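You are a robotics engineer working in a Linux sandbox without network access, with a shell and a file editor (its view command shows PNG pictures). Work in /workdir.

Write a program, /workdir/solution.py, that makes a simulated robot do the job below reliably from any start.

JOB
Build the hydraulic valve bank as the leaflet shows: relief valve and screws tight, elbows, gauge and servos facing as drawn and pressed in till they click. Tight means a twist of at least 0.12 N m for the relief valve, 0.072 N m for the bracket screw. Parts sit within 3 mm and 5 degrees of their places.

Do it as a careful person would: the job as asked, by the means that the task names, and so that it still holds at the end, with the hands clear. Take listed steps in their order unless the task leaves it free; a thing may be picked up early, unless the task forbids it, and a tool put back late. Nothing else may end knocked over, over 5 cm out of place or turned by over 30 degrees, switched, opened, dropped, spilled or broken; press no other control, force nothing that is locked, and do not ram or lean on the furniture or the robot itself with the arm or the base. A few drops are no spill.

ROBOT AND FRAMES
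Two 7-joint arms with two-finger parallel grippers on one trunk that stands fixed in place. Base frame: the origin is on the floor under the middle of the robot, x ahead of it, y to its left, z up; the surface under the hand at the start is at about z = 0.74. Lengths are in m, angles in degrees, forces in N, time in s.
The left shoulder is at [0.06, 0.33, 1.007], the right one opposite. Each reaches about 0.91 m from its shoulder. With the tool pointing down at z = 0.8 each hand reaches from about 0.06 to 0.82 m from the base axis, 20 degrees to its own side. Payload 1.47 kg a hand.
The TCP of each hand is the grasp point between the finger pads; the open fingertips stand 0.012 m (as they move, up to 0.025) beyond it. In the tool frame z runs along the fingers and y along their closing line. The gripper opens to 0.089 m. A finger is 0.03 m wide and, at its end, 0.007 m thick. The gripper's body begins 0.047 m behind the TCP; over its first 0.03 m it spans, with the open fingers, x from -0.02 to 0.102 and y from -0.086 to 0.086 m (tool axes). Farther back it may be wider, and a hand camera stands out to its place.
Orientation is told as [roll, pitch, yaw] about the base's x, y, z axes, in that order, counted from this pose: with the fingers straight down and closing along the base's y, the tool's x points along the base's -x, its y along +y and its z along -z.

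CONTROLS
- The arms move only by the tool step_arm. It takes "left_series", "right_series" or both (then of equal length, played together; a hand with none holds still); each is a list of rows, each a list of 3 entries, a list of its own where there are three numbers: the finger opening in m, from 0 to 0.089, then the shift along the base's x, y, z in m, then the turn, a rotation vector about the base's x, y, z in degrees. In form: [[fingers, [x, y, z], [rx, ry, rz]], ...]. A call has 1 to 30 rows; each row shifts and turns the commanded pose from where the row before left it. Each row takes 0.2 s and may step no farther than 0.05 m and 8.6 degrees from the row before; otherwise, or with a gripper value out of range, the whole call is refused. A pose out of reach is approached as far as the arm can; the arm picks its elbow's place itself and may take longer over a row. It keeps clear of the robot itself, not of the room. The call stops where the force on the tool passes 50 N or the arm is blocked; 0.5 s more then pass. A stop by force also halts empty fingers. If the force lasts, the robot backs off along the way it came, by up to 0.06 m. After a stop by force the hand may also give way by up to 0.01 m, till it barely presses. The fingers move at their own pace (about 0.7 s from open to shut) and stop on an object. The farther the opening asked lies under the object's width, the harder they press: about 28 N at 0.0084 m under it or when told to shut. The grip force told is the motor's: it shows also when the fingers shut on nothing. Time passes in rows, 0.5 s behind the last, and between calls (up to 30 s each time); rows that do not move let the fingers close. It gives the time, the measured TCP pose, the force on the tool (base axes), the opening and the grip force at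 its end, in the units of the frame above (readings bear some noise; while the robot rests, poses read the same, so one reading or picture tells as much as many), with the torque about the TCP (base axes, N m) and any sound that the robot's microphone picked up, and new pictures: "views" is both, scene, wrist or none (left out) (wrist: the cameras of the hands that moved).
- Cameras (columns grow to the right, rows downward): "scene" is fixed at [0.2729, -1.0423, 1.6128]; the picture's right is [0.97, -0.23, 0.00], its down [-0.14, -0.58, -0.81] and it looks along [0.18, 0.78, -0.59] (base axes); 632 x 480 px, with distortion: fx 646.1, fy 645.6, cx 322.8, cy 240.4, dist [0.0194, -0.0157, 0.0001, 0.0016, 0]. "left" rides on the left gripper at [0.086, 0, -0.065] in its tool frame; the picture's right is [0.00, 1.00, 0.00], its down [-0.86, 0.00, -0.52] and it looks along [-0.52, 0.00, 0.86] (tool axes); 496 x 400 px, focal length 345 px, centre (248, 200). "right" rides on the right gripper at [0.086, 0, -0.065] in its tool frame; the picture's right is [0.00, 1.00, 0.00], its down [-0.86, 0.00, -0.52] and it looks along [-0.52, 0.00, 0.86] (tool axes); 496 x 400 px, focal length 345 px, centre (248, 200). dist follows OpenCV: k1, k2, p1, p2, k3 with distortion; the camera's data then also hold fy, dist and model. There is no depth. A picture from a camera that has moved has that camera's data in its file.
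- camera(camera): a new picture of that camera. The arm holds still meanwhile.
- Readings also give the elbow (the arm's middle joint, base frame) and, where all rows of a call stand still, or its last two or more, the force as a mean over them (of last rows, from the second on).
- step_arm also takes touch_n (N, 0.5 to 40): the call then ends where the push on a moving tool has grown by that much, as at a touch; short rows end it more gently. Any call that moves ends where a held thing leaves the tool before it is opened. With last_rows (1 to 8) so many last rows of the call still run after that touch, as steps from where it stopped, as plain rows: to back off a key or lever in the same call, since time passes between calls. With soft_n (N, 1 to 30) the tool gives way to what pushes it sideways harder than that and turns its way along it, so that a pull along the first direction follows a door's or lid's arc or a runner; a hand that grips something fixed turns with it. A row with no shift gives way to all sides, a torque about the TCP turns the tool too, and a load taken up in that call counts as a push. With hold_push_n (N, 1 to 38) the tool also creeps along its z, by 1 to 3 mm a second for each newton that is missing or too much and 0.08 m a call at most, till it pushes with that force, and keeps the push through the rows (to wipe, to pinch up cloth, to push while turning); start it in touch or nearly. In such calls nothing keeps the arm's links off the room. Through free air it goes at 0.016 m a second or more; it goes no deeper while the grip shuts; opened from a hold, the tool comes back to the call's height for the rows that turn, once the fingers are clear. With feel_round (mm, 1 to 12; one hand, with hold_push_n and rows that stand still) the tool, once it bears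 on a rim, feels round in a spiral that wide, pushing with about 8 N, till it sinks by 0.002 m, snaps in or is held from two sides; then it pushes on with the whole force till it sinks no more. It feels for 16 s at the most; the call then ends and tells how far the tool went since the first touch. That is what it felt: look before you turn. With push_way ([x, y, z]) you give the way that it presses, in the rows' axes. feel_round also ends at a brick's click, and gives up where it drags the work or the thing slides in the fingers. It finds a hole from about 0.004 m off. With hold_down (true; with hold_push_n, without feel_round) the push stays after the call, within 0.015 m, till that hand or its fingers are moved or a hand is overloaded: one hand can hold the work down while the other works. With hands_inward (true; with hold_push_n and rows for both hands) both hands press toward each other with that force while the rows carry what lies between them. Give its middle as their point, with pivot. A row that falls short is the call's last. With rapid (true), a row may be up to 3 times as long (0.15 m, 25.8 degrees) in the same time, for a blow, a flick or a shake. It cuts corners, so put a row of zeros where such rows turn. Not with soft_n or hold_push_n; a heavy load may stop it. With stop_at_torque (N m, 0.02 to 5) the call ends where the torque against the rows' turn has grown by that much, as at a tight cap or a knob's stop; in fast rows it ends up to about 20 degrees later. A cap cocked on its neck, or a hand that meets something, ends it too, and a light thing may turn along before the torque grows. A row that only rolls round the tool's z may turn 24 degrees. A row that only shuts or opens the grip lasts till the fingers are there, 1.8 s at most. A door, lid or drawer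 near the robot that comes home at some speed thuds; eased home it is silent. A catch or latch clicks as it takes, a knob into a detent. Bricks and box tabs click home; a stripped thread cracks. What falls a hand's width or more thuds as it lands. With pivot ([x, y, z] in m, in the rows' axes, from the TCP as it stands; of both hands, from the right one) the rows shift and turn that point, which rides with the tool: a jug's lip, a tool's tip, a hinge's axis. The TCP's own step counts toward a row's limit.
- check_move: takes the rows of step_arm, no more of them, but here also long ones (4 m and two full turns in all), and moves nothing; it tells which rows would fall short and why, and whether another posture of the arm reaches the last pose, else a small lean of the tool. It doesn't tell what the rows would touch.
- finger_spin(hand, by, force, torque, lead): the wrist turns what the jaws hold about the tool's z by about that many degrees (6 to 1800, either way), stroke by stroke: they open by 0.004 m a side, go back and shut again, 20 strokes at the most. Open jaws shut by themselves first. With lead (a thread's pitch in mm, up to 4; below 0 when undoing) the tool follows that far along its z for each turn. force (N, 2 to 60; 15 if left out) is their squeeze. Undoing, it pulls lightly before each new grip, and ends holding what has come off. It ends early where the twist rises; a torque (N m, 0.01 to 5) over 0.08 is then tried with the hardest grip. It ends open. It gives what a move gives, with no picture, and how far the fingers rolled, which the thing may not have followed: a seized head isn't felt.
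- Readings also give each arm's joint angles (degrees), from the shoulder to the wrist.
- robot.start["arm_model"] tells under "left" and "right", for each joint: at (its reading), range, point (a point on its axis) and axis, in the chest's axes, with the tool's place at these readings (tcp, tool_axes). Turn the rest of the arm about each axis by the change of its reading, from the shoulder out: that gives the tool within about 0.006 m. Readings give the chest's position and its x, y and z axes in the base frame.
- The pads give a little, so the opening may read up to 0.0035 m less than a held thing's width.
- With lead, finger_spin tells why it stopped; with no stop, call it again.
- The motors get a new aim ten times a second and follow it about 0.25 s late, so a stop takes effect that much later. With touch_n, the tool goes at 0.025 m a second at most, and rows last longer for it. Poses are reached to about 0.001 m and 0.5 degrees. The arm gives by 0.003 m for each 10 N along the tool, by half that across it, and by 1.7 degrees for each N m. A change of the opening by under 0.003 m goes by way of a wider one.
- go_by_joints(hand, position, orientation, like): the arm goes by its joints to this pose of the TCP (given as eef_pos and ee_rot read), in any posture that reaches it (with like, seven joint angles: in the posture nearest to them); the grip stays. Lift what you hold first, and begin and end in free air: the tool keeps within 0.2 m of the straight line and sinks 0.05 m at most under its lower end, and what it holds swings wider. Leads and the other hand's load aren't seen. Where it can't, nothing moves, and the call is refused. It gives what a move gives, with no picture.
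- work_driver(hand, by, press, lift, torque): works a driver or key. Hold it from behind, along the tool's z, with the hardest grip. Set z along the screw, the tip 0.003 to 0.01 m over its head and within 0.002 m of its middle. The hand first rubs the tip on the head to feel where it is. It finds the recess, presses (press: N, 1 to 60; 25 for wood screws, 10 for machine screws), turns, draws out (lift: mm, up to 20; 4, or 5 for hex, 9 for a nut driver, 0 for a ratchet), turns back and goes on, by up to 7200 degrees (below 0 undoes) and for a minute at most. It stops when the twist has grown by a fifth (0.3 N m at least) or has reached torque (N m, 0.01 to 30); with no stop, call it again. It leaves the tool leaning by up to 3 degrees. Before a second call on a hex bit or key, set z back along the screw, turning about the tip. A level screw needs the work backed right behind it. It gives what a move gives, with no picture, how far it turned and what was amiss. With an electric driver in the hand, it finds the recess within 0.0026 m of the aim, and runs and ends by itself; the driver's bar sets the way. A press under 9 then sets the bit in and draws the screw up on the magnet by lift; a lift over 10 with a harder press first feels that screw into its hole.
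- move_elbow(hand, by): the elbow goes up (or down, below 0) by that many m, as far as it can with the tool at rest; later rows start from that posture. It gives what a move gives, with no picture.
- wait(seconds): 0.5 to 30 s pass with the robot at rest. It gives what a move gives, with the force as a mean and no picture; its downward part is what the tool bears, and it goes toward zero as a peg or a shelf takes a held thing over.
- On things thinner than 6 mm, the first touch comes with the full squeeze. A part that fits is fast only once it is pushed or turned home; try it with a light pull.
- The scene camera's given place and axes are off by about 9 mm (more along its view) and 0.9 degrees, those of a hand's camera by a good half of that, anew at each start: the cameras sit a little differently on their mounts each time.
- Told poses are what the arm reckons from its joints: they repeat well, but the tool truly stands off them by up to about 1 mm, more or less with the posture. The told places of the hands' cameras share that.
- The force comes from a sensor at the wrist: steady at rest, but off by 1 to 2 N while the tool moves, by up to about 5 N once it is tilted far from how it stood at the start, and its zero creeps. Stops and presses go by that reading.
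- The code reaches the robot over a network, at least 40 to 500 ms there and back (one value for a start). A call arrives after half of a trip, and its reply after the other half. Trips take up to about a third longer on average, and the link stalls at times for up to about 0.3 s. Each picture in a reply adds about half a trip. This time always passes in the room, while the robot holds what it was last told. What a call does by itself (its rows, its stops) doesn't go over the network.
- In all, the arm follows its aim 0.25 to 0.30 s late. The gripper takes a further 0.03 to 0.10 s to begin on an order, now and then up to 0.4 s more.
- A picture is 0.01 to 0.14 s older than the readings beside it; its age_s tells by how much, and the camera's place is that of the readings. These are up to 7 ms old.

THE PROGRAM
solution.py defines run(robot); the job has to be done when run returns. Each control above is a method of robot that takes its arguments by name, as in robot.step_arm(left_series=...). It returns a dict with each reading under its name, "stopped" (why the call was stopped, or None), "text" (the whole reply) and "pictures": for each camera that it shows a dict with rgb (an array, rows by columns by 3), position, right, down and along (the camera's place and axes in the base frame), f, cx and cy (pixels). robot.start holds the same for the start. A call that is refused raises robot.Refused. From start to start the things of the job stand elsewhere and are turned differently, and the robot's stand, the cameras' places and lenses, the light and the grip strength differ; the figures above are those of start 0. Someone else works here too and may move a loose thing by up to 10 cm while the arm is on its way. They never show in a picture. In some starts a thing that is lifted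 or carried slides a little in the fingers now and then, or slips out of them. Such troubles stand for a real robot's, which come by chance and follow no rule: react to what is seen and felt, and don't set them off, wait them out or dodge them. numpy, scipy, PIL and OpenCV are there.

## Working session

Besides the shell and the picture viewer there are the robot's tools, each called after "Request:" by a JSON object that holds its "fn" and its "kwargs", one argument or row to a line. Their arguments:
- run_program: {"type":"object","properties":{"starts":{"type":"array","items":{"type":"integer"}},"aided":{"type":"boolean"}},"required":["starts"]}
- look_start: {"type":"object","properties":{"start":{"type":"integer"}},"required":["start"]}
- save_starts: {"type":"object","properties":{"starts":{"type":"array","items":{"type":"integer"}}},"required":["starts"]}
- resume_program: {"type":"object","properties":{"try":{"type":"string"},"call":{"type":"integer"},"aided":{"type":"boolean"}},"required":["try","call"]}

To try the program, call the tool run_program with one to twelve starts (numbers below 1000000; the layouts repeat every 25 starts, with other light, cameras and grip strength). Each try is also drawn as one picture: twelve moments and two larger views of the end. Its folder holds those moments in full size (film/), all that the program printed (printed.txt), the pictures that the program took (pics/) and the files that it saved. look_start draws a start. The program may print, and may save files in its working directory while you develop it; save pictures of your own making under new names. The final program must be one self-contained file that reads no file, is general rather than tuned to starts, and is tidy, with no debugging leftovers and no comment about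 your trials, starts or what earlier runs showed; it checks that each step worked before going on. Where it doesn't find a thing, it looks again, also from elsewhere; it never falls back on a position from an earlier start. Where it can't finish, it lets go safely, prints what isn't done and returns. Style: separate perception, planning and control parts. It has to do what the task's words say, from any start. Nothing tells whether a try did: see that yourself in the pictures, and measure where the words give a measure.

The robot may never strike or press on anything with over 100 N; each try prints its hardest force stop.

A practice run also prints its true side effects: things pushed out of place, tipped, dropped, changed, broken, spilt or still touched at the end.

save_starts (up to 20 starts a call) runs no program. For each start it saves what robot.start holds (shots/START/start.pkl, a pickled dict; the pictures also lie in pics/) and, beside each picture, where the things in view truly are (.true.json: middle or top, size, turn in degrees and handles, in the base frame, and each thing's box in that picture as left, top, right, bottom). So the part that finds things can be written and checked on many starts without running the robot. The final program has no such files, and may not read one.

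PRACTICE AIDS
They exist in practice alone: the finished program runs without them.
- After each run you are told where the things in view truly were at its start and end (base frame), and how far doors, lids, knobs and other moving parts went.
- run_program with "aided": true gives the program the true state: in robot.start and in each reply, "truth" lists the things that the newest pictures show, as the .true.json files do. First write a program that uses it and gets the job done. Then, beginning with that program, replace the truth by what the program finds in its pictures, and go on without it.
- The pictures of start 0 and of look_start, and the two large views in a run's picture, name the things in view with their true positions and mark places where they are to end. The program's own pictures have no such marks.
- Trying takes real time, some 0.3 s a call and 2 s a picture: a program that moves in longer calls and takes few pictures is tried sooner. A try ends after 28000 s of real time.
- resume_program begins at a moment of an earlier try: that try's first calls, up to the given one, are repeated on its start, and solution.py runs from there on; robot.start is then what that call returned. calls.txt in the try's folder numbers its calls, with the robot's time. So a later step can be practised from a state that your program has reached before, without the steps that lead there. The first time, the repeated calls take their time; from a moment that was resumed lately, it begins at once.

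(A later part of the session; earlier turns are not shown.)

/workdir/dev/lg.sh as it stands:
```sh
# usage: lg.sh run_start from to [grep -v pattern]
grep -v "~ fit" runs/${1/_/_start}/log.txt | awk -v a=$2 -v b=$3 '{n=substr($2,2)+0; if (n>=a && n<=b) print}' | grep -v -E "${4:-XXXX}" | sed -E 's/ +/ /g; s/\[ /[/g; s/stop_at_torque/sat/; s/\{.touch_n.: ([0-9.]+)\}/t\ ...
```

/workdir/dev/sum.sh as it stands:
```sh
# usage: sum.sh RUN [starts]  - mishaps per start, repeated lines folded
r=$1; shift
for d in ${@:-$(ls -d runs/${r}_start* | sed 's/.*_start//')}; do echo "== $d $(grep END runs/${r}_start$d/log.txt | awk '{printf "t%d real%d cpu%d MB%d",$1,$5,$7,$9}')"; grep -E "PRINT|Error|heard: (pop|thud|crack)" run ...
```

Request:
{"fn": "run_program", "kwargs": {
  "starts": [75,82,85,86,99,76,77,78,80,83],
  "aided": true
}}

```text
start 75: the program ran to its end; ended at 1578 s after 900 calls; force stops 0; side effects: none; picture: runs/048_start75/film.png
truly, at the start (base frame, m): valve block middle [0.564, -0.005, 0.767], turned -96.0 degrees; valve spool middle [0.537, 0.166, 0.756], turned 146.0 degrees; shaft coupling middle [0.725, 0.225, 0.748], turned -162.0 degrees; valve spool middle [0.475, 0.078, 0.756], turned 41.0 degrees; shaft coupling middle [0.476, 0.313, 0.748], turned 82.0 degrees; valve spool middle [0.441, -0.011, 0.756], turned -161.0 degrees; shaft coupling middle [0.729, 0.261, 0.748], turned -128.0 degrees; servo plate middle [0.67, -0.013, 0.754], turned -88.0 degrees; valve servo middle [0.538, 0.255, 0.747], turned 45.0 degrees; valve servo middle [0.608, 0.338, 0.747], turned -63.0 degrees; valve servo middle [0.651, 0.248, 0.758], turned -14.0 degrees; red elbow middle [0.409, -0.084, 0.746], turned 10.0 degrees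; blue elbow middle [0.404, -0.342, 0.746], turned -90.0 degrees; pressure gauge middle [0.517, -0.307, 0.754], turned 82.0 degrees; relief valve middle [0.413, -0.196, 0.754], turned -171.0 degrees; bracket screw middle [0.559, -0.317, 0.748], turned -111.0 degrees
truly, at the end (base frame, m): valve block middle [0.561, -0.009, 0.767], turned -94.0 degrees; valve spool middle [0.568, -0.046, 0.761], turned -150.0 degrees; shaft coupling middle [0.568, -0.046, 0.78], turned 92.0 degrees; valve spool middle [0.57, -0.01, 0.761], turned 123.0 degrees; shaft coupling middle [0.57, -0.01, 0.78], turned 14.0 degrees; servo plate middle [0.578, -0.011, 0.794], turned -94.0 degrees; valve servo middle [0.538, 0.255, 0.747], turned 45.0 degrees; valve servo middle [0.608, 0.338, 0.747], turned -63.0 degrees; valve servo middle [0.651, 0.248, 0.758], turned -14.0 degrees; red elbow middle [0.532, 0.054, 0.766], turned -94.0 degrees; blue elbow middle [0.524, -0.068, 0.766], turned -93.0 degrees; pressure gauge middle [0.534, 0.013, 0.766], turned -93.0 degrees; relief valve middle [0.531, -0.028, 0.767], turned 106.0 degrees; bracket screw middle [0.587, 0.056, 0.799], turned 179.0 degrees; bracket screw middle [0.638, -0.034, 0.744], turned -157.0 degrees; quick coupler middle [0.471, -0.574, 0.756], turned -100.0 degrees
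Not done: bracket screw 1, bracket screw 2, servo 1, servo 2, servo 3

start 82: the program ran to its end; ended at 1950 s after 1265 calls; force stops 0; side effects: none; picture: runs/048_start82/film.png
truly, at the start (base frame, m): valve block middle [0.565, 0.037, 0.767], turned -95.0 degrees; valve spool middle [0.403, 0.204, 0.756], turned 148.0 degrees; shaft coupling middle [0.477, 0.338, 0.748], turned -123.0 degrees; valve spool middle [0.689, 0.164, 0.756], turned 96.0 degrees; shaft coupling middle [0.464, 0.072, 0.748], turned 30.0 degrees; valve spool middle [0.436, -0.098, 0.756], turned 9.0 degrees; shaft coupling middle [0.683, 0.096, 0.748], turned -103.0 degrees; servo plate middle [0.673, -0.02, 0.754], turned -95.0 degrees; valve servo middle [0.55, 0.355, 0.747], turned -163.0 degrees; valve servo middle [0.475, -0.026, 0.747], turned 174.0 degrees; valve servo middle [0.734, 0.33, 0.747], turned 15.0 degrees; red elbow middle [0.493, -0.089, 0.746], turned -98.0 degrees; blue elbow middle [0.419, -0.038, 0.746], turned 22.0 degrees; pressure gauge middle [0.6, -0.111, 0.754], turned 98.0 degrees; relief valve middle [0.419, -0.304, 0.754], turned -90.0 degrees; bracket screw middle [0.754, 0.033, 0.748], turned 10.0 degrees
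truly, at the end (base frame, m): valve block middle [0.565, 0.033, 0.767], turned -96.0 degrees; servo plate middle [0.582, 0.031, 0.794], turned -95.0 degrees; valve servo middle [0.581, 0.032, 0.802], turned -95.0 degrees; valve servo middle [0.577, -0.004, 0.802], turned -96.0 degrees; valve servo middle [0.584, 0.067, 0.802], turned -95.0 degrees; red elbow middle [0.538, 0.097, 0.766], turned -96.0 degrees; blue elbow middle [0.526, -0.024, 0.766], turned -95.0 degrees; pressure gauge middle [0.538, 0.057, 0.766], turned -97.0 degrees; relief valve middle [0.534, 0.015, 0.767], turned -145.0 degrees; bracket screw middle [0.579, -0.036, 0.794], turned -68.0 degrees; bracket screw middle [0.592, 0.098, 0.794], turned -137.0 degrees; quick coupler middle [0.471, -0.574, 0.756], turned -100.0 degrees; lifting magnet middle [0.47, -0.675, 0.762], turned -90.0 degrees; breaker attachment middle [0.597, -0.646, 0.756], turned -35.0 degrees; cross screwdriver middle [0.646, -0.302, 0.841], turned -109.0 degrees
The valve bank is built.

start 85: the program ran to its end; ended at 1700 s after 1036 calls; force stops 0; side effects: none; picture: runs/048_start85/film.png
truly, at the start (base frame, m): valve block middle [0.615, 0.097, 0.767], turned -91.0 degrees; valve spool middle [0.72, 0.343, 0.756], turned -174.0 degrees; shaft coupling middle [0.502, 0.061, 0.748], turned -6.0 degrees; valve spool middle [0.472, 0.267, 0.756], turned 80.0 degrees; shaft coupling middle [0.462, -0.005, 0.748], turned -8.0 degrees; valve spool middle [0.731, 0.391, 0.756], turned -70.0 degrees; shaft coupling middle [0.511, 0.241, 0.748], turned 136.0 degrees; servo plate middle [0.725, 0.101, 0.754], turned -75.0 degrees; valve servo middle [0.47, 0.165, 0.747], turned -37.0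 degrees; valve servo middle [0.679, 0.438, 0.747], turned -22.0 degrees; valve servo middle [0.58, 0.242, 0.747], turned -47.0 degrees; red elbow middle [0.452, -0.097, 0.746], turned -64.0 degrees; blue elbow middle [0.508, -0.27, 0.746], turned 16.0 degrees; pressure gauge middle [0.51, 0.0, 0.754], turned -90.0 degrees; relief valve middle [0.522, 0.152, 0.754], turned -52.0 degrees; bracket screw middle [0.808, 0.153, 0.748], turned -132.0 degrees
truly, at the end (base frame, m): valve block middle [0.615, 0.094, 0.767], turned -95.0 degrees; servo plate middle [0.633, 0.092, 0.794], turned -95.0 degrees; valve servo middle [0.632, 0.092, 0.802], turned -95.0 degrees; valve servo middle [0.635, 0.128, 0.802], turned -95.0 degrees; valve servo middle [0.629, 0.057, 0.802], turned -95.0 degrees; red elbow middle [0.588, 0.157, 0.766], turned -95.0 degrees; blue elbow middle [0.577, 0.036, 0.766], turned -96.0 degrees; pressure gauge middle [0.589, 0.117, 0.766], turned -95.0 degrees; relief valve middle [0.585, 0.075, 0.767], turned -28.0 degrees; bracket screw middle [0.643, 0.159, 0.794], turned -147.0 degrees; lifting magnet middle [0.52, -0.575, 0.762], turned -90.0 degrees; quick coupler middle [0.521, -0.474, 0.756], turned -100.0 degrees; breaker attachment middle [0.647, -0.546, 0.756], turned -35.0 degrees; spool block middle [0.503, 0.339, 0.752], turned -89.0 degrees
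The valve bank is built.

start 86: the program ran to its end; ended at 1628 s after 1004 calls; force stops 0; side effects: none; picture: runs/048_start86/film.png
truly, at the start (base frame, m): valve block middle [0.602, -0.071, 0.767], turned -113.0 degrees; valve spool middle [0.449, 0.17, 0.756], turned 170.0 degrees; shaft coupling middle [0.645, 0.306, 0.748], turned -75.0 degrees; valve spool middle [0.599, 0.121, 0.756], turned -6.0 degrees; shaft coupling middle [0.481, -0.038, 0.748], turned -172.0 degrees; valve spool middle [0.542, 0.144, 0.756], turned -31.0 degrees; shaft coupling middle [0.607, 0.241, 0.748], turned 43.0 degrees; servo plate middle [0.736, -0.065, 0.754], turned -94.0 degrees; valve servo middle [0.782, 0.074, 0.747], turned 42.0 degrees; valve servo middle [0.559, 0.065, 0.747], turned 58.0 degrees; valve servo middle [0.466, -0.109, 0.747], turned 166.0 degrees; red elbow middle [0.483, -0.189, 0.747], turned 37.0 degrees; blue elbow middle [0.515, -0.409, 0.746], turned -33.0 degrees; pressure gauge middle [0.607, -0.308, 0.754], turned 91.0 degrees; relief valve middle [0.561, -0.414, 0.754], turned 34.0 degrees; bracket screw middle [0.502, 0.052, 0.748], turned 140.0 degrees
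truly, at the end (base frame, m): valve block middle [0.602, -0.074, 0.767], turned -116.0 degrees; shaft coupling middle [0.594, -0.11, 0.78], turned -11.0 degrees; valve spool middle [0.626, -0.045, 0.761], turned 96.0 degrees; shaft coupling middle [0.626, -0.045, 0.78], turned 146.0 degrees; shaft coupling middle [0.61, -0.077, 0.78], turned 172.0 degrees; servo plate middle [0.617, -0.081, 0.794], turned -116.0 degrees; valve servo middle [0.632, -0.048, 0.802], turned -116.0 degrees; valve servo middle [0.616, -0.081, 0.802], turned -116.0 degrees; valve servo middle [0.6, -0.113, 0.802], turned -116.0 degrees; red elbow middle [0.599, -0.004, 0.766], turned -116.0 degrees; blue elbow middle [0.545, -0.114, 0.766], turned -116.0 degrees; pressure gauge middle [0.585, -0.042, 0.766], turned -114.0 degrees; relief valve middle [0.567, -0.08, 0.767], turned 128.0 degrees; bracket screw middle [0.65, -0.023, 0.794], turned -90.0 degrees; bracket screw middle [0.591, -0.143, 0.794], turned -22.0 degrees; quick coupler middle [0.521, -0.624, 0.756], turned -100.0 degrees
The valve bank is built.

start 99: the program ran to its end; ended at 1754 s after 1097 calls; force stops 0; side effects: none; picture: runs/048_start99/film.png
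truly, at the start (base frame, m): valve block middle [0.649, -0.039, 0.767], turned -99.0 degrees; valve spool middle [0.529, 0.181, 0.756], turned -179.0 degrees; shaft coupling middle [0.81, 0.12, 0.748], turned 47.0 degrees; valve spool middle [0.515, 0.232, 0.756], turned -159.0 degrees; shaft coupling middle [0.555, 0.033, 0.748], turned 106.0 degrees; valve spool middle [0.524, -0.036, 0.756], turned -92.0 degrees; shaft coupling middle [0.641, 0.085, 0.748], turned 151.0 degrees; servo plate middle [0.781, 0.013, 0.754], turned -90.0 degrees; valve servo middle [0.58, 0.316, 0.747], turned -72.0 degrees; valve servo middle [0.808, 0.209, 0.747], turned -177.0 degrees; valve servo middle [0.707, 0.315, 0.747], turned 144.0 degrees; red elbow middle [0.521, -0.217, 0.746], turned 154.0 degrees; blue elbow middle [0.547, -0.13, 0.746], turned -34.0 degrees; pressure gauge middle [0.522, -0.341, 0.754], turned -108.0 degrees; relief valve middle [0.609, -0.407, 0.754], turned -59.0 degrees; bracket screw middle [0.522, -0.085, 0.748], turned -34.0 degrees
truly, at the end (base frame, m): valve block middle [0.648, -0.046, 0.767], turned -102.0 degrees; valve spool middle [0.658, -0.048, 0.761], turned -38.0 degrees; valve spool middle [0.65, -0.083, 0.761], turned 24.0 degrees; valve spool middle [0.665, -0.013, 0.761], turned 104.0 degrees; shaft coupling middle [0.665, -0.013, 0.78], turned -37.0 degrees; servo plate middle [0.666, -0.05, 0.794], turned -102.0 degrees; valve servo middle [0.672, -0.014, 0.802], turned -102.0 degrees; valve servo middle [0.657, -0.085, 0.802], turned -102.0 degrees; valve servo middle [0.665, -0.05, 0.802], turned -102.0 degrees; red elbow middle [0.629, 0.02, 0.766], turned -102.0 degrees; blue elbow middle [0.604, -0.099, 0.766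], turned -102.0 degrees; pressure gauge middle [0.625, -0.02, 0.766], turned -102.0 degrees; relief valve middle [0.616, -0.061, 0.767], turned -168.0 degrees; bracket screw middle [0.683, 0.015, 0.794], turned -101.0 degrees; quick coupler middle [0.571, -0.624, 0.756], turned -100.0 degrees; lifting magnet middle [0.57, -0.725, 0.762], turned -90.0 degrees
The valve bank is built.

start 76: the program ran to its end; ended at 1978 s after 978 calls; force stops 0; side effects: none; picture: runs/048_start76/film.png
truly, at the start (base frame, m): valve block middle [0.601, -0.065, 0.767], turned -89.0 degrees; valve spool middle [0.613, 0.074, 0.756], turned -48.0 degrees; shaft coupling middle [0.737, 0.139, 0.748], turned -124.0 degrees; valve spool middle [0.588, 0.269, 0.756], turned 43.0 degrees; shaft coupling middle [0.718, 0.098, 0.748], turned -119.0 degrees; valve spool middle [0.654, 0.289, 0.756], turned 118.0 degrees; shaft coupling middle [0.799, 0.044, 0.748], turned 81.0 degrees; servo plate middle [0.715, -0.041, 0.754], turned -66.0 degrees; valve servo middle [0.501, -0.063, 0.747], turned -166.0 degrees; valve servo middle [0.492, 0.04, 0.747], turned -50.0 degrees; valve servo middle [0.625, 0.322, 0.747], turned -86.0 degrees; red elbow middle [0.623, -0.395, 0.746], turned 10.0 degrees; blue elbow middle [0.471, -0.15, 0.746], turned 80.0 degrees; pressure gauge middle [0.509, -0.334, 0.754], turned 115.0 degrees; relief valve middle [0.649, -0.28, 0.754], turned -83.0 degrees; bracket screw middle [0.513, -0.433, 0.748], turned -116.0 degrees
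truly, at the end (base frame, m): valve block middle [0.601, -0.068, 0.767], turned -92.0 degrees; servo plate middle [0.618, -0.069, 0.794], turned -92.0 degrees; valve servo middle [0.617, -0.069, 0.802], turned -92.0 degrees; valve servo middle [0.616, -0.105, 0.802], turned -93.0 degrees; valve servo middle [0.619, -0.033, 0.802], turned -92.0 degrees; red elbow middle [0.57, -0.006, 0.766], turned -91.0 degrees; blue elbow middle [0.565, -0.128, 0.766], turned -94.0 degrees; pressure gauge middle [0.573, -0.046, 0.766], turned -94.0 degrees; relief valve middle [0.572, -0.088, 0.767], turned 62.0 degrees; bracket screw middle [0.62, -0.136, 0.794], turned 162.0 degrees; bracket screw middle [0.625, -0.002, 0.794], turned 73.0 degrees; quick coupler middle [0.521, -0.624, 0.756], turned -100.0 degrees; lifting magnet middle [0.52, -0.725, 0.762], turned -90.0 degrees; breaker attachment middle [0.647, -0.696, 0.756], turned -35.0 degrees
The valve bank is built.

start 77: the program ran to its end; ended at 1757 s after 1071 calls; force stops 0; side effects: none; picture: runs/048_start77/film.png
truly, at the start (base frame, m): valve block middle [0.55, -0.067, 0.767], turned -112.0 degrees; valve spool middle [0.662, 0.279, 0.756], turned 44.0 degrees; shaft coupling middle [0.726, 0.232, 0.748], turned 123.0 degrees; valve spool middle [0.664, 0.06, 0.756], turned -101.0 degrees; shaft coupling middle [0.539, 0.317, 0.748], turned -32.0 degrees; valve spool middle [0.667, 0.182, 0.756], turned 133.0 degrees; shaft coupling middle [0.549, 0.204, 0.748], turned -43.0 degrees; servo plate middle [0.692, -0.07, 0.754], turned -108.0 degrees; valve servo middle [0.731, 0.168, 0.747], turned -161.0 degrees; valve servo middle [0.539, 0.134, 0.747], turned -47.0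 degrees; valve servo middle [0.427, -0.063, 0.747], turned 81.0 degrees; red elbow middle [0.508, -0.372, 0.746], turned -147.0 degrees; blue elbow middle [0.546, -0.366, 0.746], turned -141.0 degrees; pressure gauge middle [0.407, -0.384, 0.754], turned 116.0 degrees; relief valve middle [0.515, -0.326, 0.754], turned -17.0 degrees; bracket screw middle [0.607, 0.066, 0.748], turned 4.0 degrees
truly, at the end (base frame, m): valve block middle [0.555, -0.069, 0.767], turned -115.0 degrees; valve spool middle [0.548, -0.105, 0.761], turned 169.0 degrees; valve spool middle [0.578, -0.04, 0.761], turned -60.0 degrees; valve spool middle [0.563, -0.073, 0.761], turned -136.0 degrees; servo plate middle [0.571, -0.076, 0.794], turned -115.0 degrees; valve servo middle [0.585, -0.043, 0.802], turned -115.0 degrees; valve servo middle [0.57, -0.076, 0.802], turned -115.0 degrees; valve servo middle [0.555, -0.109, 0.802], turned -115.0 degrees; red elbow middle [0.55, 0.0, 0.766], turned -115.0 degrees; blue elbow middle [0.499, -0.11, 0.766], turned -115.0 degrees; pressure gauge middle [0.538, -0.038, 0.766], turned -114.0 degrees; relief valve middle [0.52, -0.076, 0.767], turned -102.0 degrees; bracket screw middle [0.602, -0.017, 0.794], turned -72.0 degrees; quick coupler middle [0.471, -0.624, 0.756], turned -100.0 degrees; lifting magnet middle [0.47, -0.725, 0.762], turned -90.0 degrees; breaker attachment middle [0.597, -0.696, 0.756], turned -35.0 degrees
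The valve bank is built.

start 78: the program ran to its end; ended at 1588 s after 969 calls; force stops 0; side effects: none; picture: runs/048_start78/film.png
truly, at the start (base frame, m): valve block middle [0.547, -0.017, 0.767], turned -89.0 degrees; valve spool middle [0.443, 0.344, 0.756], turned -5.0 degrees; shaft coupling middle [0.423, -0.047, 0.748], turned -35.0 degrees; valve spool middle [0.398, 0.317, 0.756], turned 160.0 degrees; shaft coupling middle [0.494, 0.408, 0.748], turned -48.0 degrees; valve spool middle [0.413, 0.005, 0.756], turned 102.0 degrees; shaft coupling middle [0.627, 0.083, 0.748], turned 134.0 degrees; servo plate middle [0.67, -0.034, 0.754], turned -89.0 degrees; valve servo middle [0.721, 0.277, 0.747], turned -148.0 degrees; valve servo middle [0.456, 0.103, 0.747], turned -27.0 degrees; valve servo middle [0.614, 0.373, 0.747], turned 169.0 degrees; red elbow middle [0.629, -0.133, 0.746], turned 38.0 degrees; blue elbow middle [0.417, -0.266, 0.746], turned -132.0 degrees; pressure gauge middle [0.458, -0.111, 0.754], turned -65.0 degrees; relief valve middle [0.47, -0.028, 0.754], turned 137.0 degrees; bracket screw middle [0.747, 0.071, 0.748], turned -161.0 degrees
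truly, at the end (base frame, m): valve block middle [0.546, -0.018, 0.767], turned -94.0 degrees; valve spool middle [0.558, 0.017, 0.761], turned 159.0 degrees; shaft coupling middle [0.557, 0.017, 0.78], turned 161.0 degrees; servo plate middle [0.563, -0.019, 0.794], turned -93.0 degrees; valve servo middle [0.564, 0.017, 0.802], turned -94.0 degrees; red elbow middle [0.517, 0.045, 0.766], turned -93.0 degrees; pressure gauge middle [0.519, 0.005, 0.766], turned -94.0 degrees; quick coupler middle [0.471, -0.574, 0.756], turned -100.0 degrees; lifting magnet middle [0.47, -0.675, 0.762], turned -90.0 degrees; breaker attachment middle [0.597, -0.646, 0.756], turned -35.0 degrees
The valve bank is built.

start 80: the program ran to its end; ended at 1974 s after 1195 calls; force stops 0; side effects: none; picture: runs/048_start80/film.png
truly, at the start (base frame, m): valve block middle [0.566, 0.063, 0.767], turned -86.0 degrees; valve spool middle [0.504, 0.379, 0.756], turned 93.0 degrees; shaft coupling middle [0.726, 0.271, 0.748], turned 161.0 degrees; valve spool middle [0.509, 0.296, 0.756], turned 50.0 degrees; shaft coupling middle [0.523, 0.196, 0.748], turned -86.0 degrees; valve spool middle [0.403, -0.003, 0.756], turned -78.0 degrees; shaft coupling middle [0.557, 0.247, 0.748], turned -146.0 degrees; servo plate middle [0.684, -0.008, 0.754], turned -115.0 degrees; valve servo middle [0.437, 0.126, 0.747], turned 29.0 degrees; valve servo middle [0.471, 0.029, 0.747], turned 109.0 degrees; valve servo middle [0.595, 0.429, 0.747], turned 87.0 degrees; red elbow middle [0.41, -0.099, 0.746], turned -56.0 degrees; blue elbow middle [0.511, -0.184, 0.746], turned 60.0 degrees; pressure gauge middle [0.523, -0.31, 0.754], turned 153.0 degrees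; relief valve middle [0.522, -0.069, 0.754], turned 36.0 degrees; bracket screw middle [0.485, 0.09, 0.748], turned -110.0 degrees
truly, at the end (base frame, m): valve block middle [0.563, 0.06, 0.767], turned -88.0 degrees; servo plate middle [0.58, 0.061, 0.794], turned -88.0 degrees; valve servo middle [0.579, 0.061, 0.802], turned -88.0 degrees; valve servo middle [0.58, 0.025, 0.802], turned -88.0 degrees; valve servo middle [0.577, 0.096, 0.802], turned -88.0 degrees; red elbow middle [0.527, 0.119, 0.766], turned -88.0 degrees; blue elbow middle [0.532, -0.003, 0.766], turned -88.0 degrees; pressure gauge middle [0.533, 0.08, 0.766], turned -87.0 degrees; relief valve middle [0.535, 0.038, 0.767], turned 49.0 degrees; bracket screw middle [0.582, 0.127, 0.794], turned -36.0 degrees; lifting magnet middle [0.47, -0.625, 0.762], turned -90.0 degrees; quick coupler middle [0.471, -0.524, 0.756], turned -100.0 degrees; breaker attachment middle [0.597, -0.596, 0.756], turned -35.0 degrees
The valve bank is built.

start 83: the program ran to its end; ended at 1787 s after 1123 calls; force stops 0; side effects: none; picture: runs/048_start83/film.png
truly, at the start (base frame, m): valve block middle [0.542, -0.022, 0.767], turned 79.0 degrees; valve spool middle [0.425, 0.173, 0.756], turned -62.0 degrees; shaft coupling middle [0.64, 0.064, 0.748], turned 59.0 degrees; valve spool middle [0.438, 0.302, 0.756], turned 144.0 degrees; shaft coupling middle [0.7, 0.2, 0.748], turned 38.0 degrees; valve spool middle [0.5, 0.308, 0.756], turned -103.0 degrees; shaft coupling middle [0.513, -0.146, 0.748], turned -100.0 degrees; servo plate middle [0.672, -0.044, 0.754], turned -92.0 degrees; valve servo middle [0.594, 0.336, 0.747], turned -113.0 degrees; valve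 servo middle [0.549, 0.179, 0.747], turned -46.0 degrees; valve servo middle [0.675, 0.278, 0.747], turned 107.0 degrees; red elbow middle [0.53, -0.294, 0.746], turned 170.0 degrees; blue elbow middle [0.694, -0.168, 0.746], turned 52.0 degrees; pressure gauge middle [0.41, -0.043, 0.754], turned 67.0 degrees; relief valve middle [0.436, -0.405, 0.754], turned 143.0 degrees; bracket screw middle [0.487, -0.38, 0.748], turned 177.0 degrees
truly, at the end (base frame, m): valve block middle [0.546, -0.022, 0.767], turned 75.0 degrees; servo plate middle [0.529, -0.017, 0.794], turned 75.0 degrees; valve servo middle [0.521, -0.052, 0.802], turned 75.0 degrees; valve servo middle [0.54, 0.017, 0.802], turned 74.0 degrees; valve servo middle [0.53, -0.017, 0.802], turned 75.0 degrees; red elbow middle [0.562, -0.089, 0.766], turned 74.0 degrees; pressure gauge middle [0.568, -0.049, 0.766], turned 75.0 degrees; relief valve middle [0.579, -0.009, 0.767], turned -161.0 degrees; bracket screw middle [0.508, -0.08, 0.794], turned -124.0 degrees; quick coupler middle [0.471, -0.624, 0.756], turned -100.0 degrees; lifting magnet middle [0.47, -0.725, 0.762], turned -90.0 degrees; breaker attachment middle [0.597, -0.696, 0.756], turned -35.0 degrees; cross screwdriver middle [0.631, -0.341, 0.841], turned -92.0 degrees; electric cross screwdriver middle [0.633, -0.257, 0.899], turned -93.0 degrees
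The valve bank is built.
```

```bash
cd /workdir && bash dev/sum.sh 048 2>&1 | cut -c1-260
```

```text
== 75 t1577 real1835 cpu246 MB363
  #506#516 bracket screw 1: the fingers met something on their way down
  #536 bracket screw 1: the screw has not found its hole
  #594#653#735#794 x5 bracket screw 1: the bracket screw 1 did not go in
  #899 Not done: bracket screw 1, bracket screw 2, servo 1, servo 2, servo 3
== 76 t1977 real2011 cpu231 MB363
  #363 heard: pop
  #976 The valve bank is built.
== 77 t1757 real1987 cpu275 MB380
  #451 gauge: the fingers did not shut squarely on the part
  #462 gauge: there is no room over the place
  #1069 The valve bank is built.
== 78 t1587 real1743 cpu208 MB380
  #337 blue elbow: the fingers did not shut squarely on the part
  #968 The valve bank is built.
== 80 t1973 real2187 cpu326 MB380
  #325 blue elbow: there is no way to take hold of the blue elbow
  #1192 The valve bank is built.
== 82 t1950 real2196 cpu268 MB379
  #1021#1080 servo 3: the servo 3 did not go in
  #1261 The valve bank is built.
== 83 t1787 real1974 cpu290 MB382
  #416 blue elbow: the blue elbow did not go in
  #520 red elbow: the part has slipped out of the fingers
  #1122 The valve bank is built.
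== 85 t1700 real1930 cpu241 MB381
  #461 servo plate: the part has slipped out of the fingers
  #1035 The valve bank is built.
== 86 t1627 real1906 cpu277 MB363
  #1004 The valve bank is built.
== 99 t1753 real1956 cpu271 MB382
  #67 relief valve: the fingers did not shut squarely on the part
  #385#391 blue elbow: the fingers met something on their way down
  #400 blue elbow: the fingers did not shut squarely on the part
  #1096 The valve bank is built.
```

```bash
cd /workdir && grep PRINT runs/048_start75/log.txt | cut -c1-200; cat dev/lg2.sh; cat dev/debug.py
```

```text
 948.2 #506   PRINT bracket screw 1: the fingers met something on their way down
 966.6 #516   PRINT bracket screw 1: the fingers met something on their way down
1002.3 #536   PRINT bracket screw 1: the screw has not found its hole
1107.7 #594   PRINT bracket screw 1: the bracket screw 1 did not go in
1191.8 #653   PRINT bracket screw 1: the bracket screw 1 did not go in
1325.0 #735   PRINT bracket screw 1: the bracket screw 1 did not go in
1409.0 #794   PRINT bracket screw 1: the bracket screw 1 did not go in
1535.3 #872   PRINT bracket screw 1: the bracket screw 1 did not go in
1577.7 #899  PRINT Not done: bracket screw 1, bracket screw 2, servo 1, servo 2, servo 3
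# brief log: decisions only
W=${W:-175} bash dev/lg.sh $1 $2 $3 "moved|travel|park| off |step|HELD kept|follow|find_placed|STROKE|^[0-9. ]+#[0-9]+ (fetch|drag) ${4:+|$4}" | cut -d' ' -f2- | sed -E 's/\.[0-9]([] ])/\1/g; s/\. / /g; s/\.\]/]/g'

# ---------------------------------------------------------------- debug hooks
import pickle, time, traceback, sys
np.set_printoptions(precision=1,suppress=True,linewidth=200)
LOG=open('log.txt','w'); T0=[0.0]; DEPTH=[0]; TRUTH={}; NCALL=[0]; NPIC=[0]; VIEWS=[]; FITS=[]; JOB=[None]; R0=time.time()
NAMES={'valve block':'valve block','servo plate':'servo plate','servo':'valve servo','red elbow':'red elbow','blue elbow':'blue elbow','gauge':'pressure gauge','relief valve':'relief valve','spool':'valve spool','coupling':'shaft coupling','bracket screw':'bracket screw'}
def log(*a):
    print(f"{T0[0]:6.1f} #{NCALL[0]:<4}"+' '*DEPTH[0],*a,file=LOG); LOG.flush()
_print=print
def print(*a,**k):
    if 'file' not in k: log('PRINT',*a)
    if 'file' in k or not QUIET or str(a[0]).startswith(('Not done','The valve')): _print(*a,**k)
class Spy:
    def __init__(s,robot): s.r=robot; s.start=robot.start; s.Refused=robot.Refused
    def __getattr__(s,name):
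        def call(**k):
            try: r=getattr(s.r,name)(**k)
            except s.Refused as e: log('REFUSED',name,str(e)[:200]); raise
            NPIC[0]+=name=='camera'; NCALL[0]+=1; T0[0]=r.get('time_s',T0[0])
            if r.get('truth') and name=='camera': TRUTH['now']=r['truth']
            side=k.get('hand') or ('left' if 'left_series' in k else 'right')
            extra=[l[:110] for l in r.get('text','').split('\n') if l and not l.startswith(('left','right','chest','time_s','truth'))]
            if name=='camera' and 'heard' in r.get('text',''): log(' . camera heard',r['text'].partition('heard')[2][:30])
            if name!='camera' and (VERBOSE or extra or any(o in k for o in ('touch_n','torque','hold_push_n')) or (k.get('stop_at_torque',0)>.06)):
                opts={a:b for a,b in k.items() if a not in ('left_series','right_series','hand','position','orientation','like')}
                log(' .',name[:4],opts or '',np.array(r[side+'_eef_pos'])*1000,'f',np.array(r[side+'_force']),f"tz{r[side+'_wrist_torque'][2]} gap{r[side+'_finger_gap']*1000:.1f} g{r[side+'_gripper_force']} j7 {r[side+'_joint angles'][6]}",'|'.join(extra).replace('the force on the tool changed by as much as was asked','TOUCH'))
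            return r
        return call
def err(t,where=None):
    where=t.pose if where is None else where
    c=apply(where,t.kind.shape.middle)
    tr=[x for x in TRUTH.get('now',[]) if x['name']==NAMES.get(t.kind.name)]
    s=f"{t.kind.name} m{t.merit:.2f} {where[:3,3]*1000} yaw{heading(where[:3,0]):.1f} up{np.round(where[2,:3]*100).astype(int)}"
    if tr and t.kind.name!='valve block':
        x=min(tr,key=lambda x:norm(c-x['centre'])); s+=f" e{(c-x['centre'])*1000} tyaw{x['yaw']} tilt{x['tilt']}"
    elif tr:
        x=tr[0]; s+=f" e{(apply(where,np.array([0,28.5,0])*MM)-x['centre'])[:2]*1000} tyaw{x['yaw']}"
    return s
def show(v):
    if isinstance(v,Thing): return err(v)
    if isinstance(v,Seat): return v.name
    if isinstance(v,Kind): return v.name
    if isinstance(v,Stance): return f"{v.side} {v.tool[:3,3]*1000} tilt{angle_between(v.tool[:3,2],-Z):.0f} q{np.round(v.joints).astype(int)}"
    if isinstance(v,Hold): return f"hold w{v.width*1000:.0f} slant{angle_between(v.tool[:3,2],-Z):.0f} {inverse(v.tool)[:3,3]*1000}"+' ROUGH'*v.rough
    if isinstance(v,View): return f"v{v.n}"
    if isinstance(v,(list,tuple)): return '('+', '.join(show(x) for x in v)+')'
    if isinstance(v,(float,np.floating)): return f"{v:.4g}"
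    if isinstance(v,np.ndarray) and v.shape==(4,4): return f"{v[:3,3]*1000} up{np.round(v[2,:3]*100).astype(int)}"
    return str(v)[:60]
def trace(cls,name,before=True,after=False):
    f=getattr(cls,name)
    def g(self,*a,**k):
        if before: log(name,*[show(x) for x in a])
        DEPTH[0]+=1; t=time.time()
        try: r=f(self,*a,**k)
        finally: DEPTH[0]-=1
        if after: log('=',name,show(r),f"[{time.time()-t:.0f}s]" if time.time()-t>3 else '')
        return r
    setattr(cls,name,g)
for n in 'survey examine look_for look_for_block fetch drag lay_down insert check fasten fill park'.split(): trace(Job,n)
trace(Job,'travel'); trace(Job,'find_placed',False,True); trace(Workbench,'search',False,True)
for n in 'grasp dragging seating laying last_grip squaring'.split(): trace(Planner,n,False,True)
_picture=Arm.picture
def picture(self):
    v=_picture(self); v.n=NCALL[0]
    VIEWS.append(dict(n=v.n,side=self.side,tool=v.tool,gap=v.gap,axes=v.told_axes,f=v.focal,c=v.centre,truth=TRUTH.get('now'),k=NPIC[0]))
    return v
Arm.picture=picture
def note_fit(tag,thing,views,where=None):
    FITS.append(dict(tag=tag,kind=thing.kind.name,pose=thing.pose if where is None else where,merit=thing.merit,views=[v.n for v in views],fitted=[s.name for s in JOB[0].bench.fitted]))
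    log('~',tag,len(FITS)-1,show(views[:4]),err(thing,where))
_follow=follow
def follow(thing,views,*a,**k):
    r=_follow(thing,views,*a,**k); note_fit('follow',r,views); 
    d=inverse(thing.pose)@r.pose; log('     moved',(r.pose-thing.pose)[:3,3]*1000,np.degrees(rotvec(r.pose[:3,:3]@thing.pose[:3,:3].T))) if thing.kind.name!='valve block' else 0
    return r
_held=find_held
def find_held(part,view):
    r=_held(part,view); log('     HELD',('SLID' if norm(r[:3,3]-part.pose[:3,3])>1e-5 else 'kept'),err(Thing(part.kind,view.tool@r)).split('up')[1]); return r
_seated=find_seated
def find_seated(kind,where,views):
    r=_seated(kind,where,views); note_fit('seated',r,views); log('     off',(inverse(where)@r.pose)[:3,3]*1000); return r
_fit_at=fit_at
def fit_at(kind,spot,views,*a):
    r=_fit_at(kind,spot,views,*a)
    if r.merit>0.3: note_fit('fit',r,views)
    return r
def yaws(arm):
    if 'truth' not in arm.robot.start: return ''
    arm.robot.camera(camera=arm.side)
    t=[x for x in TRUTH['now'] if x['name'] in ('bracket screw','relief valve') and norm(np.array(x['centre'][:2])-arm.tool[:2,3])<0.01]
    b=[x for x in TRUTH['now'] if x['name']=='valve block']
    return (int(wrap(t[0]['yaw']-b[0]['yaw'])),t[0]['centre'][2],b[0]['yaw']) if t and b else None
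def hook(cls,name):
    f=cls.__dict__[name]
    def g(self,*a):
        r=f(self,*a); log('  STROKE',name,*[round(x,3) for x in a if isinstance(x,float)],round(r*1000,2) if name=='head_height' else r,yaws(self.arm)); return r
    setattr(cls,name,g)
for c,n in ((Screwing,'resists'),(Screwing,'spin'),(Screwing,'__init__'),(LowScrewing,'resists'),(LowScrewing,'head_height')): hook(c,n)
_init=Job.__init__
def init(self,robot): _init(self,robot); JOB[0]=self
Job.__init__=init
_run=run
QUIET=True; VERBOSE=False
# ---- checkpoints
import io, zlib, base64
STATES={}; RESUME=None
SHARED={f'k{i}':k for i,k in enumerate(PARTS+(BLOCK,STAND))}|{f's{i}':s for i,s in enumerate(SEATS)}
CLASSES={c.__name__:c for c in (Thing,Hold,Camera,Workbench,Arm,Chain,Kind,Shape,Solid,Job)}
class Pk(pickle.Pickler):
    def persistent_id(s,o):
        if isinstance(o,Spy): return 'robot'
        if isinstance(o,Kind) and o.name=='valve block': return 'k9'
        if isinstance(o,type) and o.__name__ in CLASSES: return 'c'+o.__name__
        if isinstance(o,(Kind,Seat)): return next(n for n,x in SHARED.items() if x is o)
def freeze(job):
    b=io.BytesIO(); Pk(b,2).dump(job); return zlib.compress(b.getvalue())
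def thaw(data,robot):
    class Un(pickle.Unpickler):
        def persistent_load(s,n): return robot if n=='robot' else CLASSES[n[1:]] if n[0]=='c' else SHARED[n]
    job=Un(io.BytesIO(zlib.decompress(data))).load(); done,job.bench.fitted=job.bench.fitted,[]
    for seat in done: job.bench.fit(seat)
    job.__dict__.setdefault('setbacks',0)
    return job
_step=Job.step
def step(self,seat):
    try: STATES[NCALL[0]]=freeze(self)
    except Exception as e: log('nofreeze',repr(e)[:100])
    _step(self,seat)
Job.step=step
def run(robot):
    spy=Spy(robot)
    try:
        if RESUME:
            NCALL[0]=RESUME[0]; job=JOB[0]=thaw(base64.b85decode(RESUME[1]),spy)
            for a in job.arms.values(): a.note(robot.start,True)
            try: resumed(job)
            finally: job.leave()
        else: _run(spy)
    except Exception: log(traceback.format_exc()); _print(traceback.format_exc()[-600:])
    finally:
        j=JOB[0]; log('END real',time.time()-R0,'cpu',time.process_time(),'MB',__import__('resource').getrusage(0).ru_maxrss//1024)
        pickle.dump(dict(npic=NPIC[0],views=VIEWS,fits=FITS,states=STATES,cams={s:(a.camera.mount,a.camera.bench) for s,a in j.arms.items()},outline=j.bench.outline,furniture=j.bench.furniture),open('log.pkl','wb'))
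UNTIL=16
def resumed(job):
    while len(job.bench.fitted)<UNTIL and job.fill(next_seat(job.bench)): pass
```

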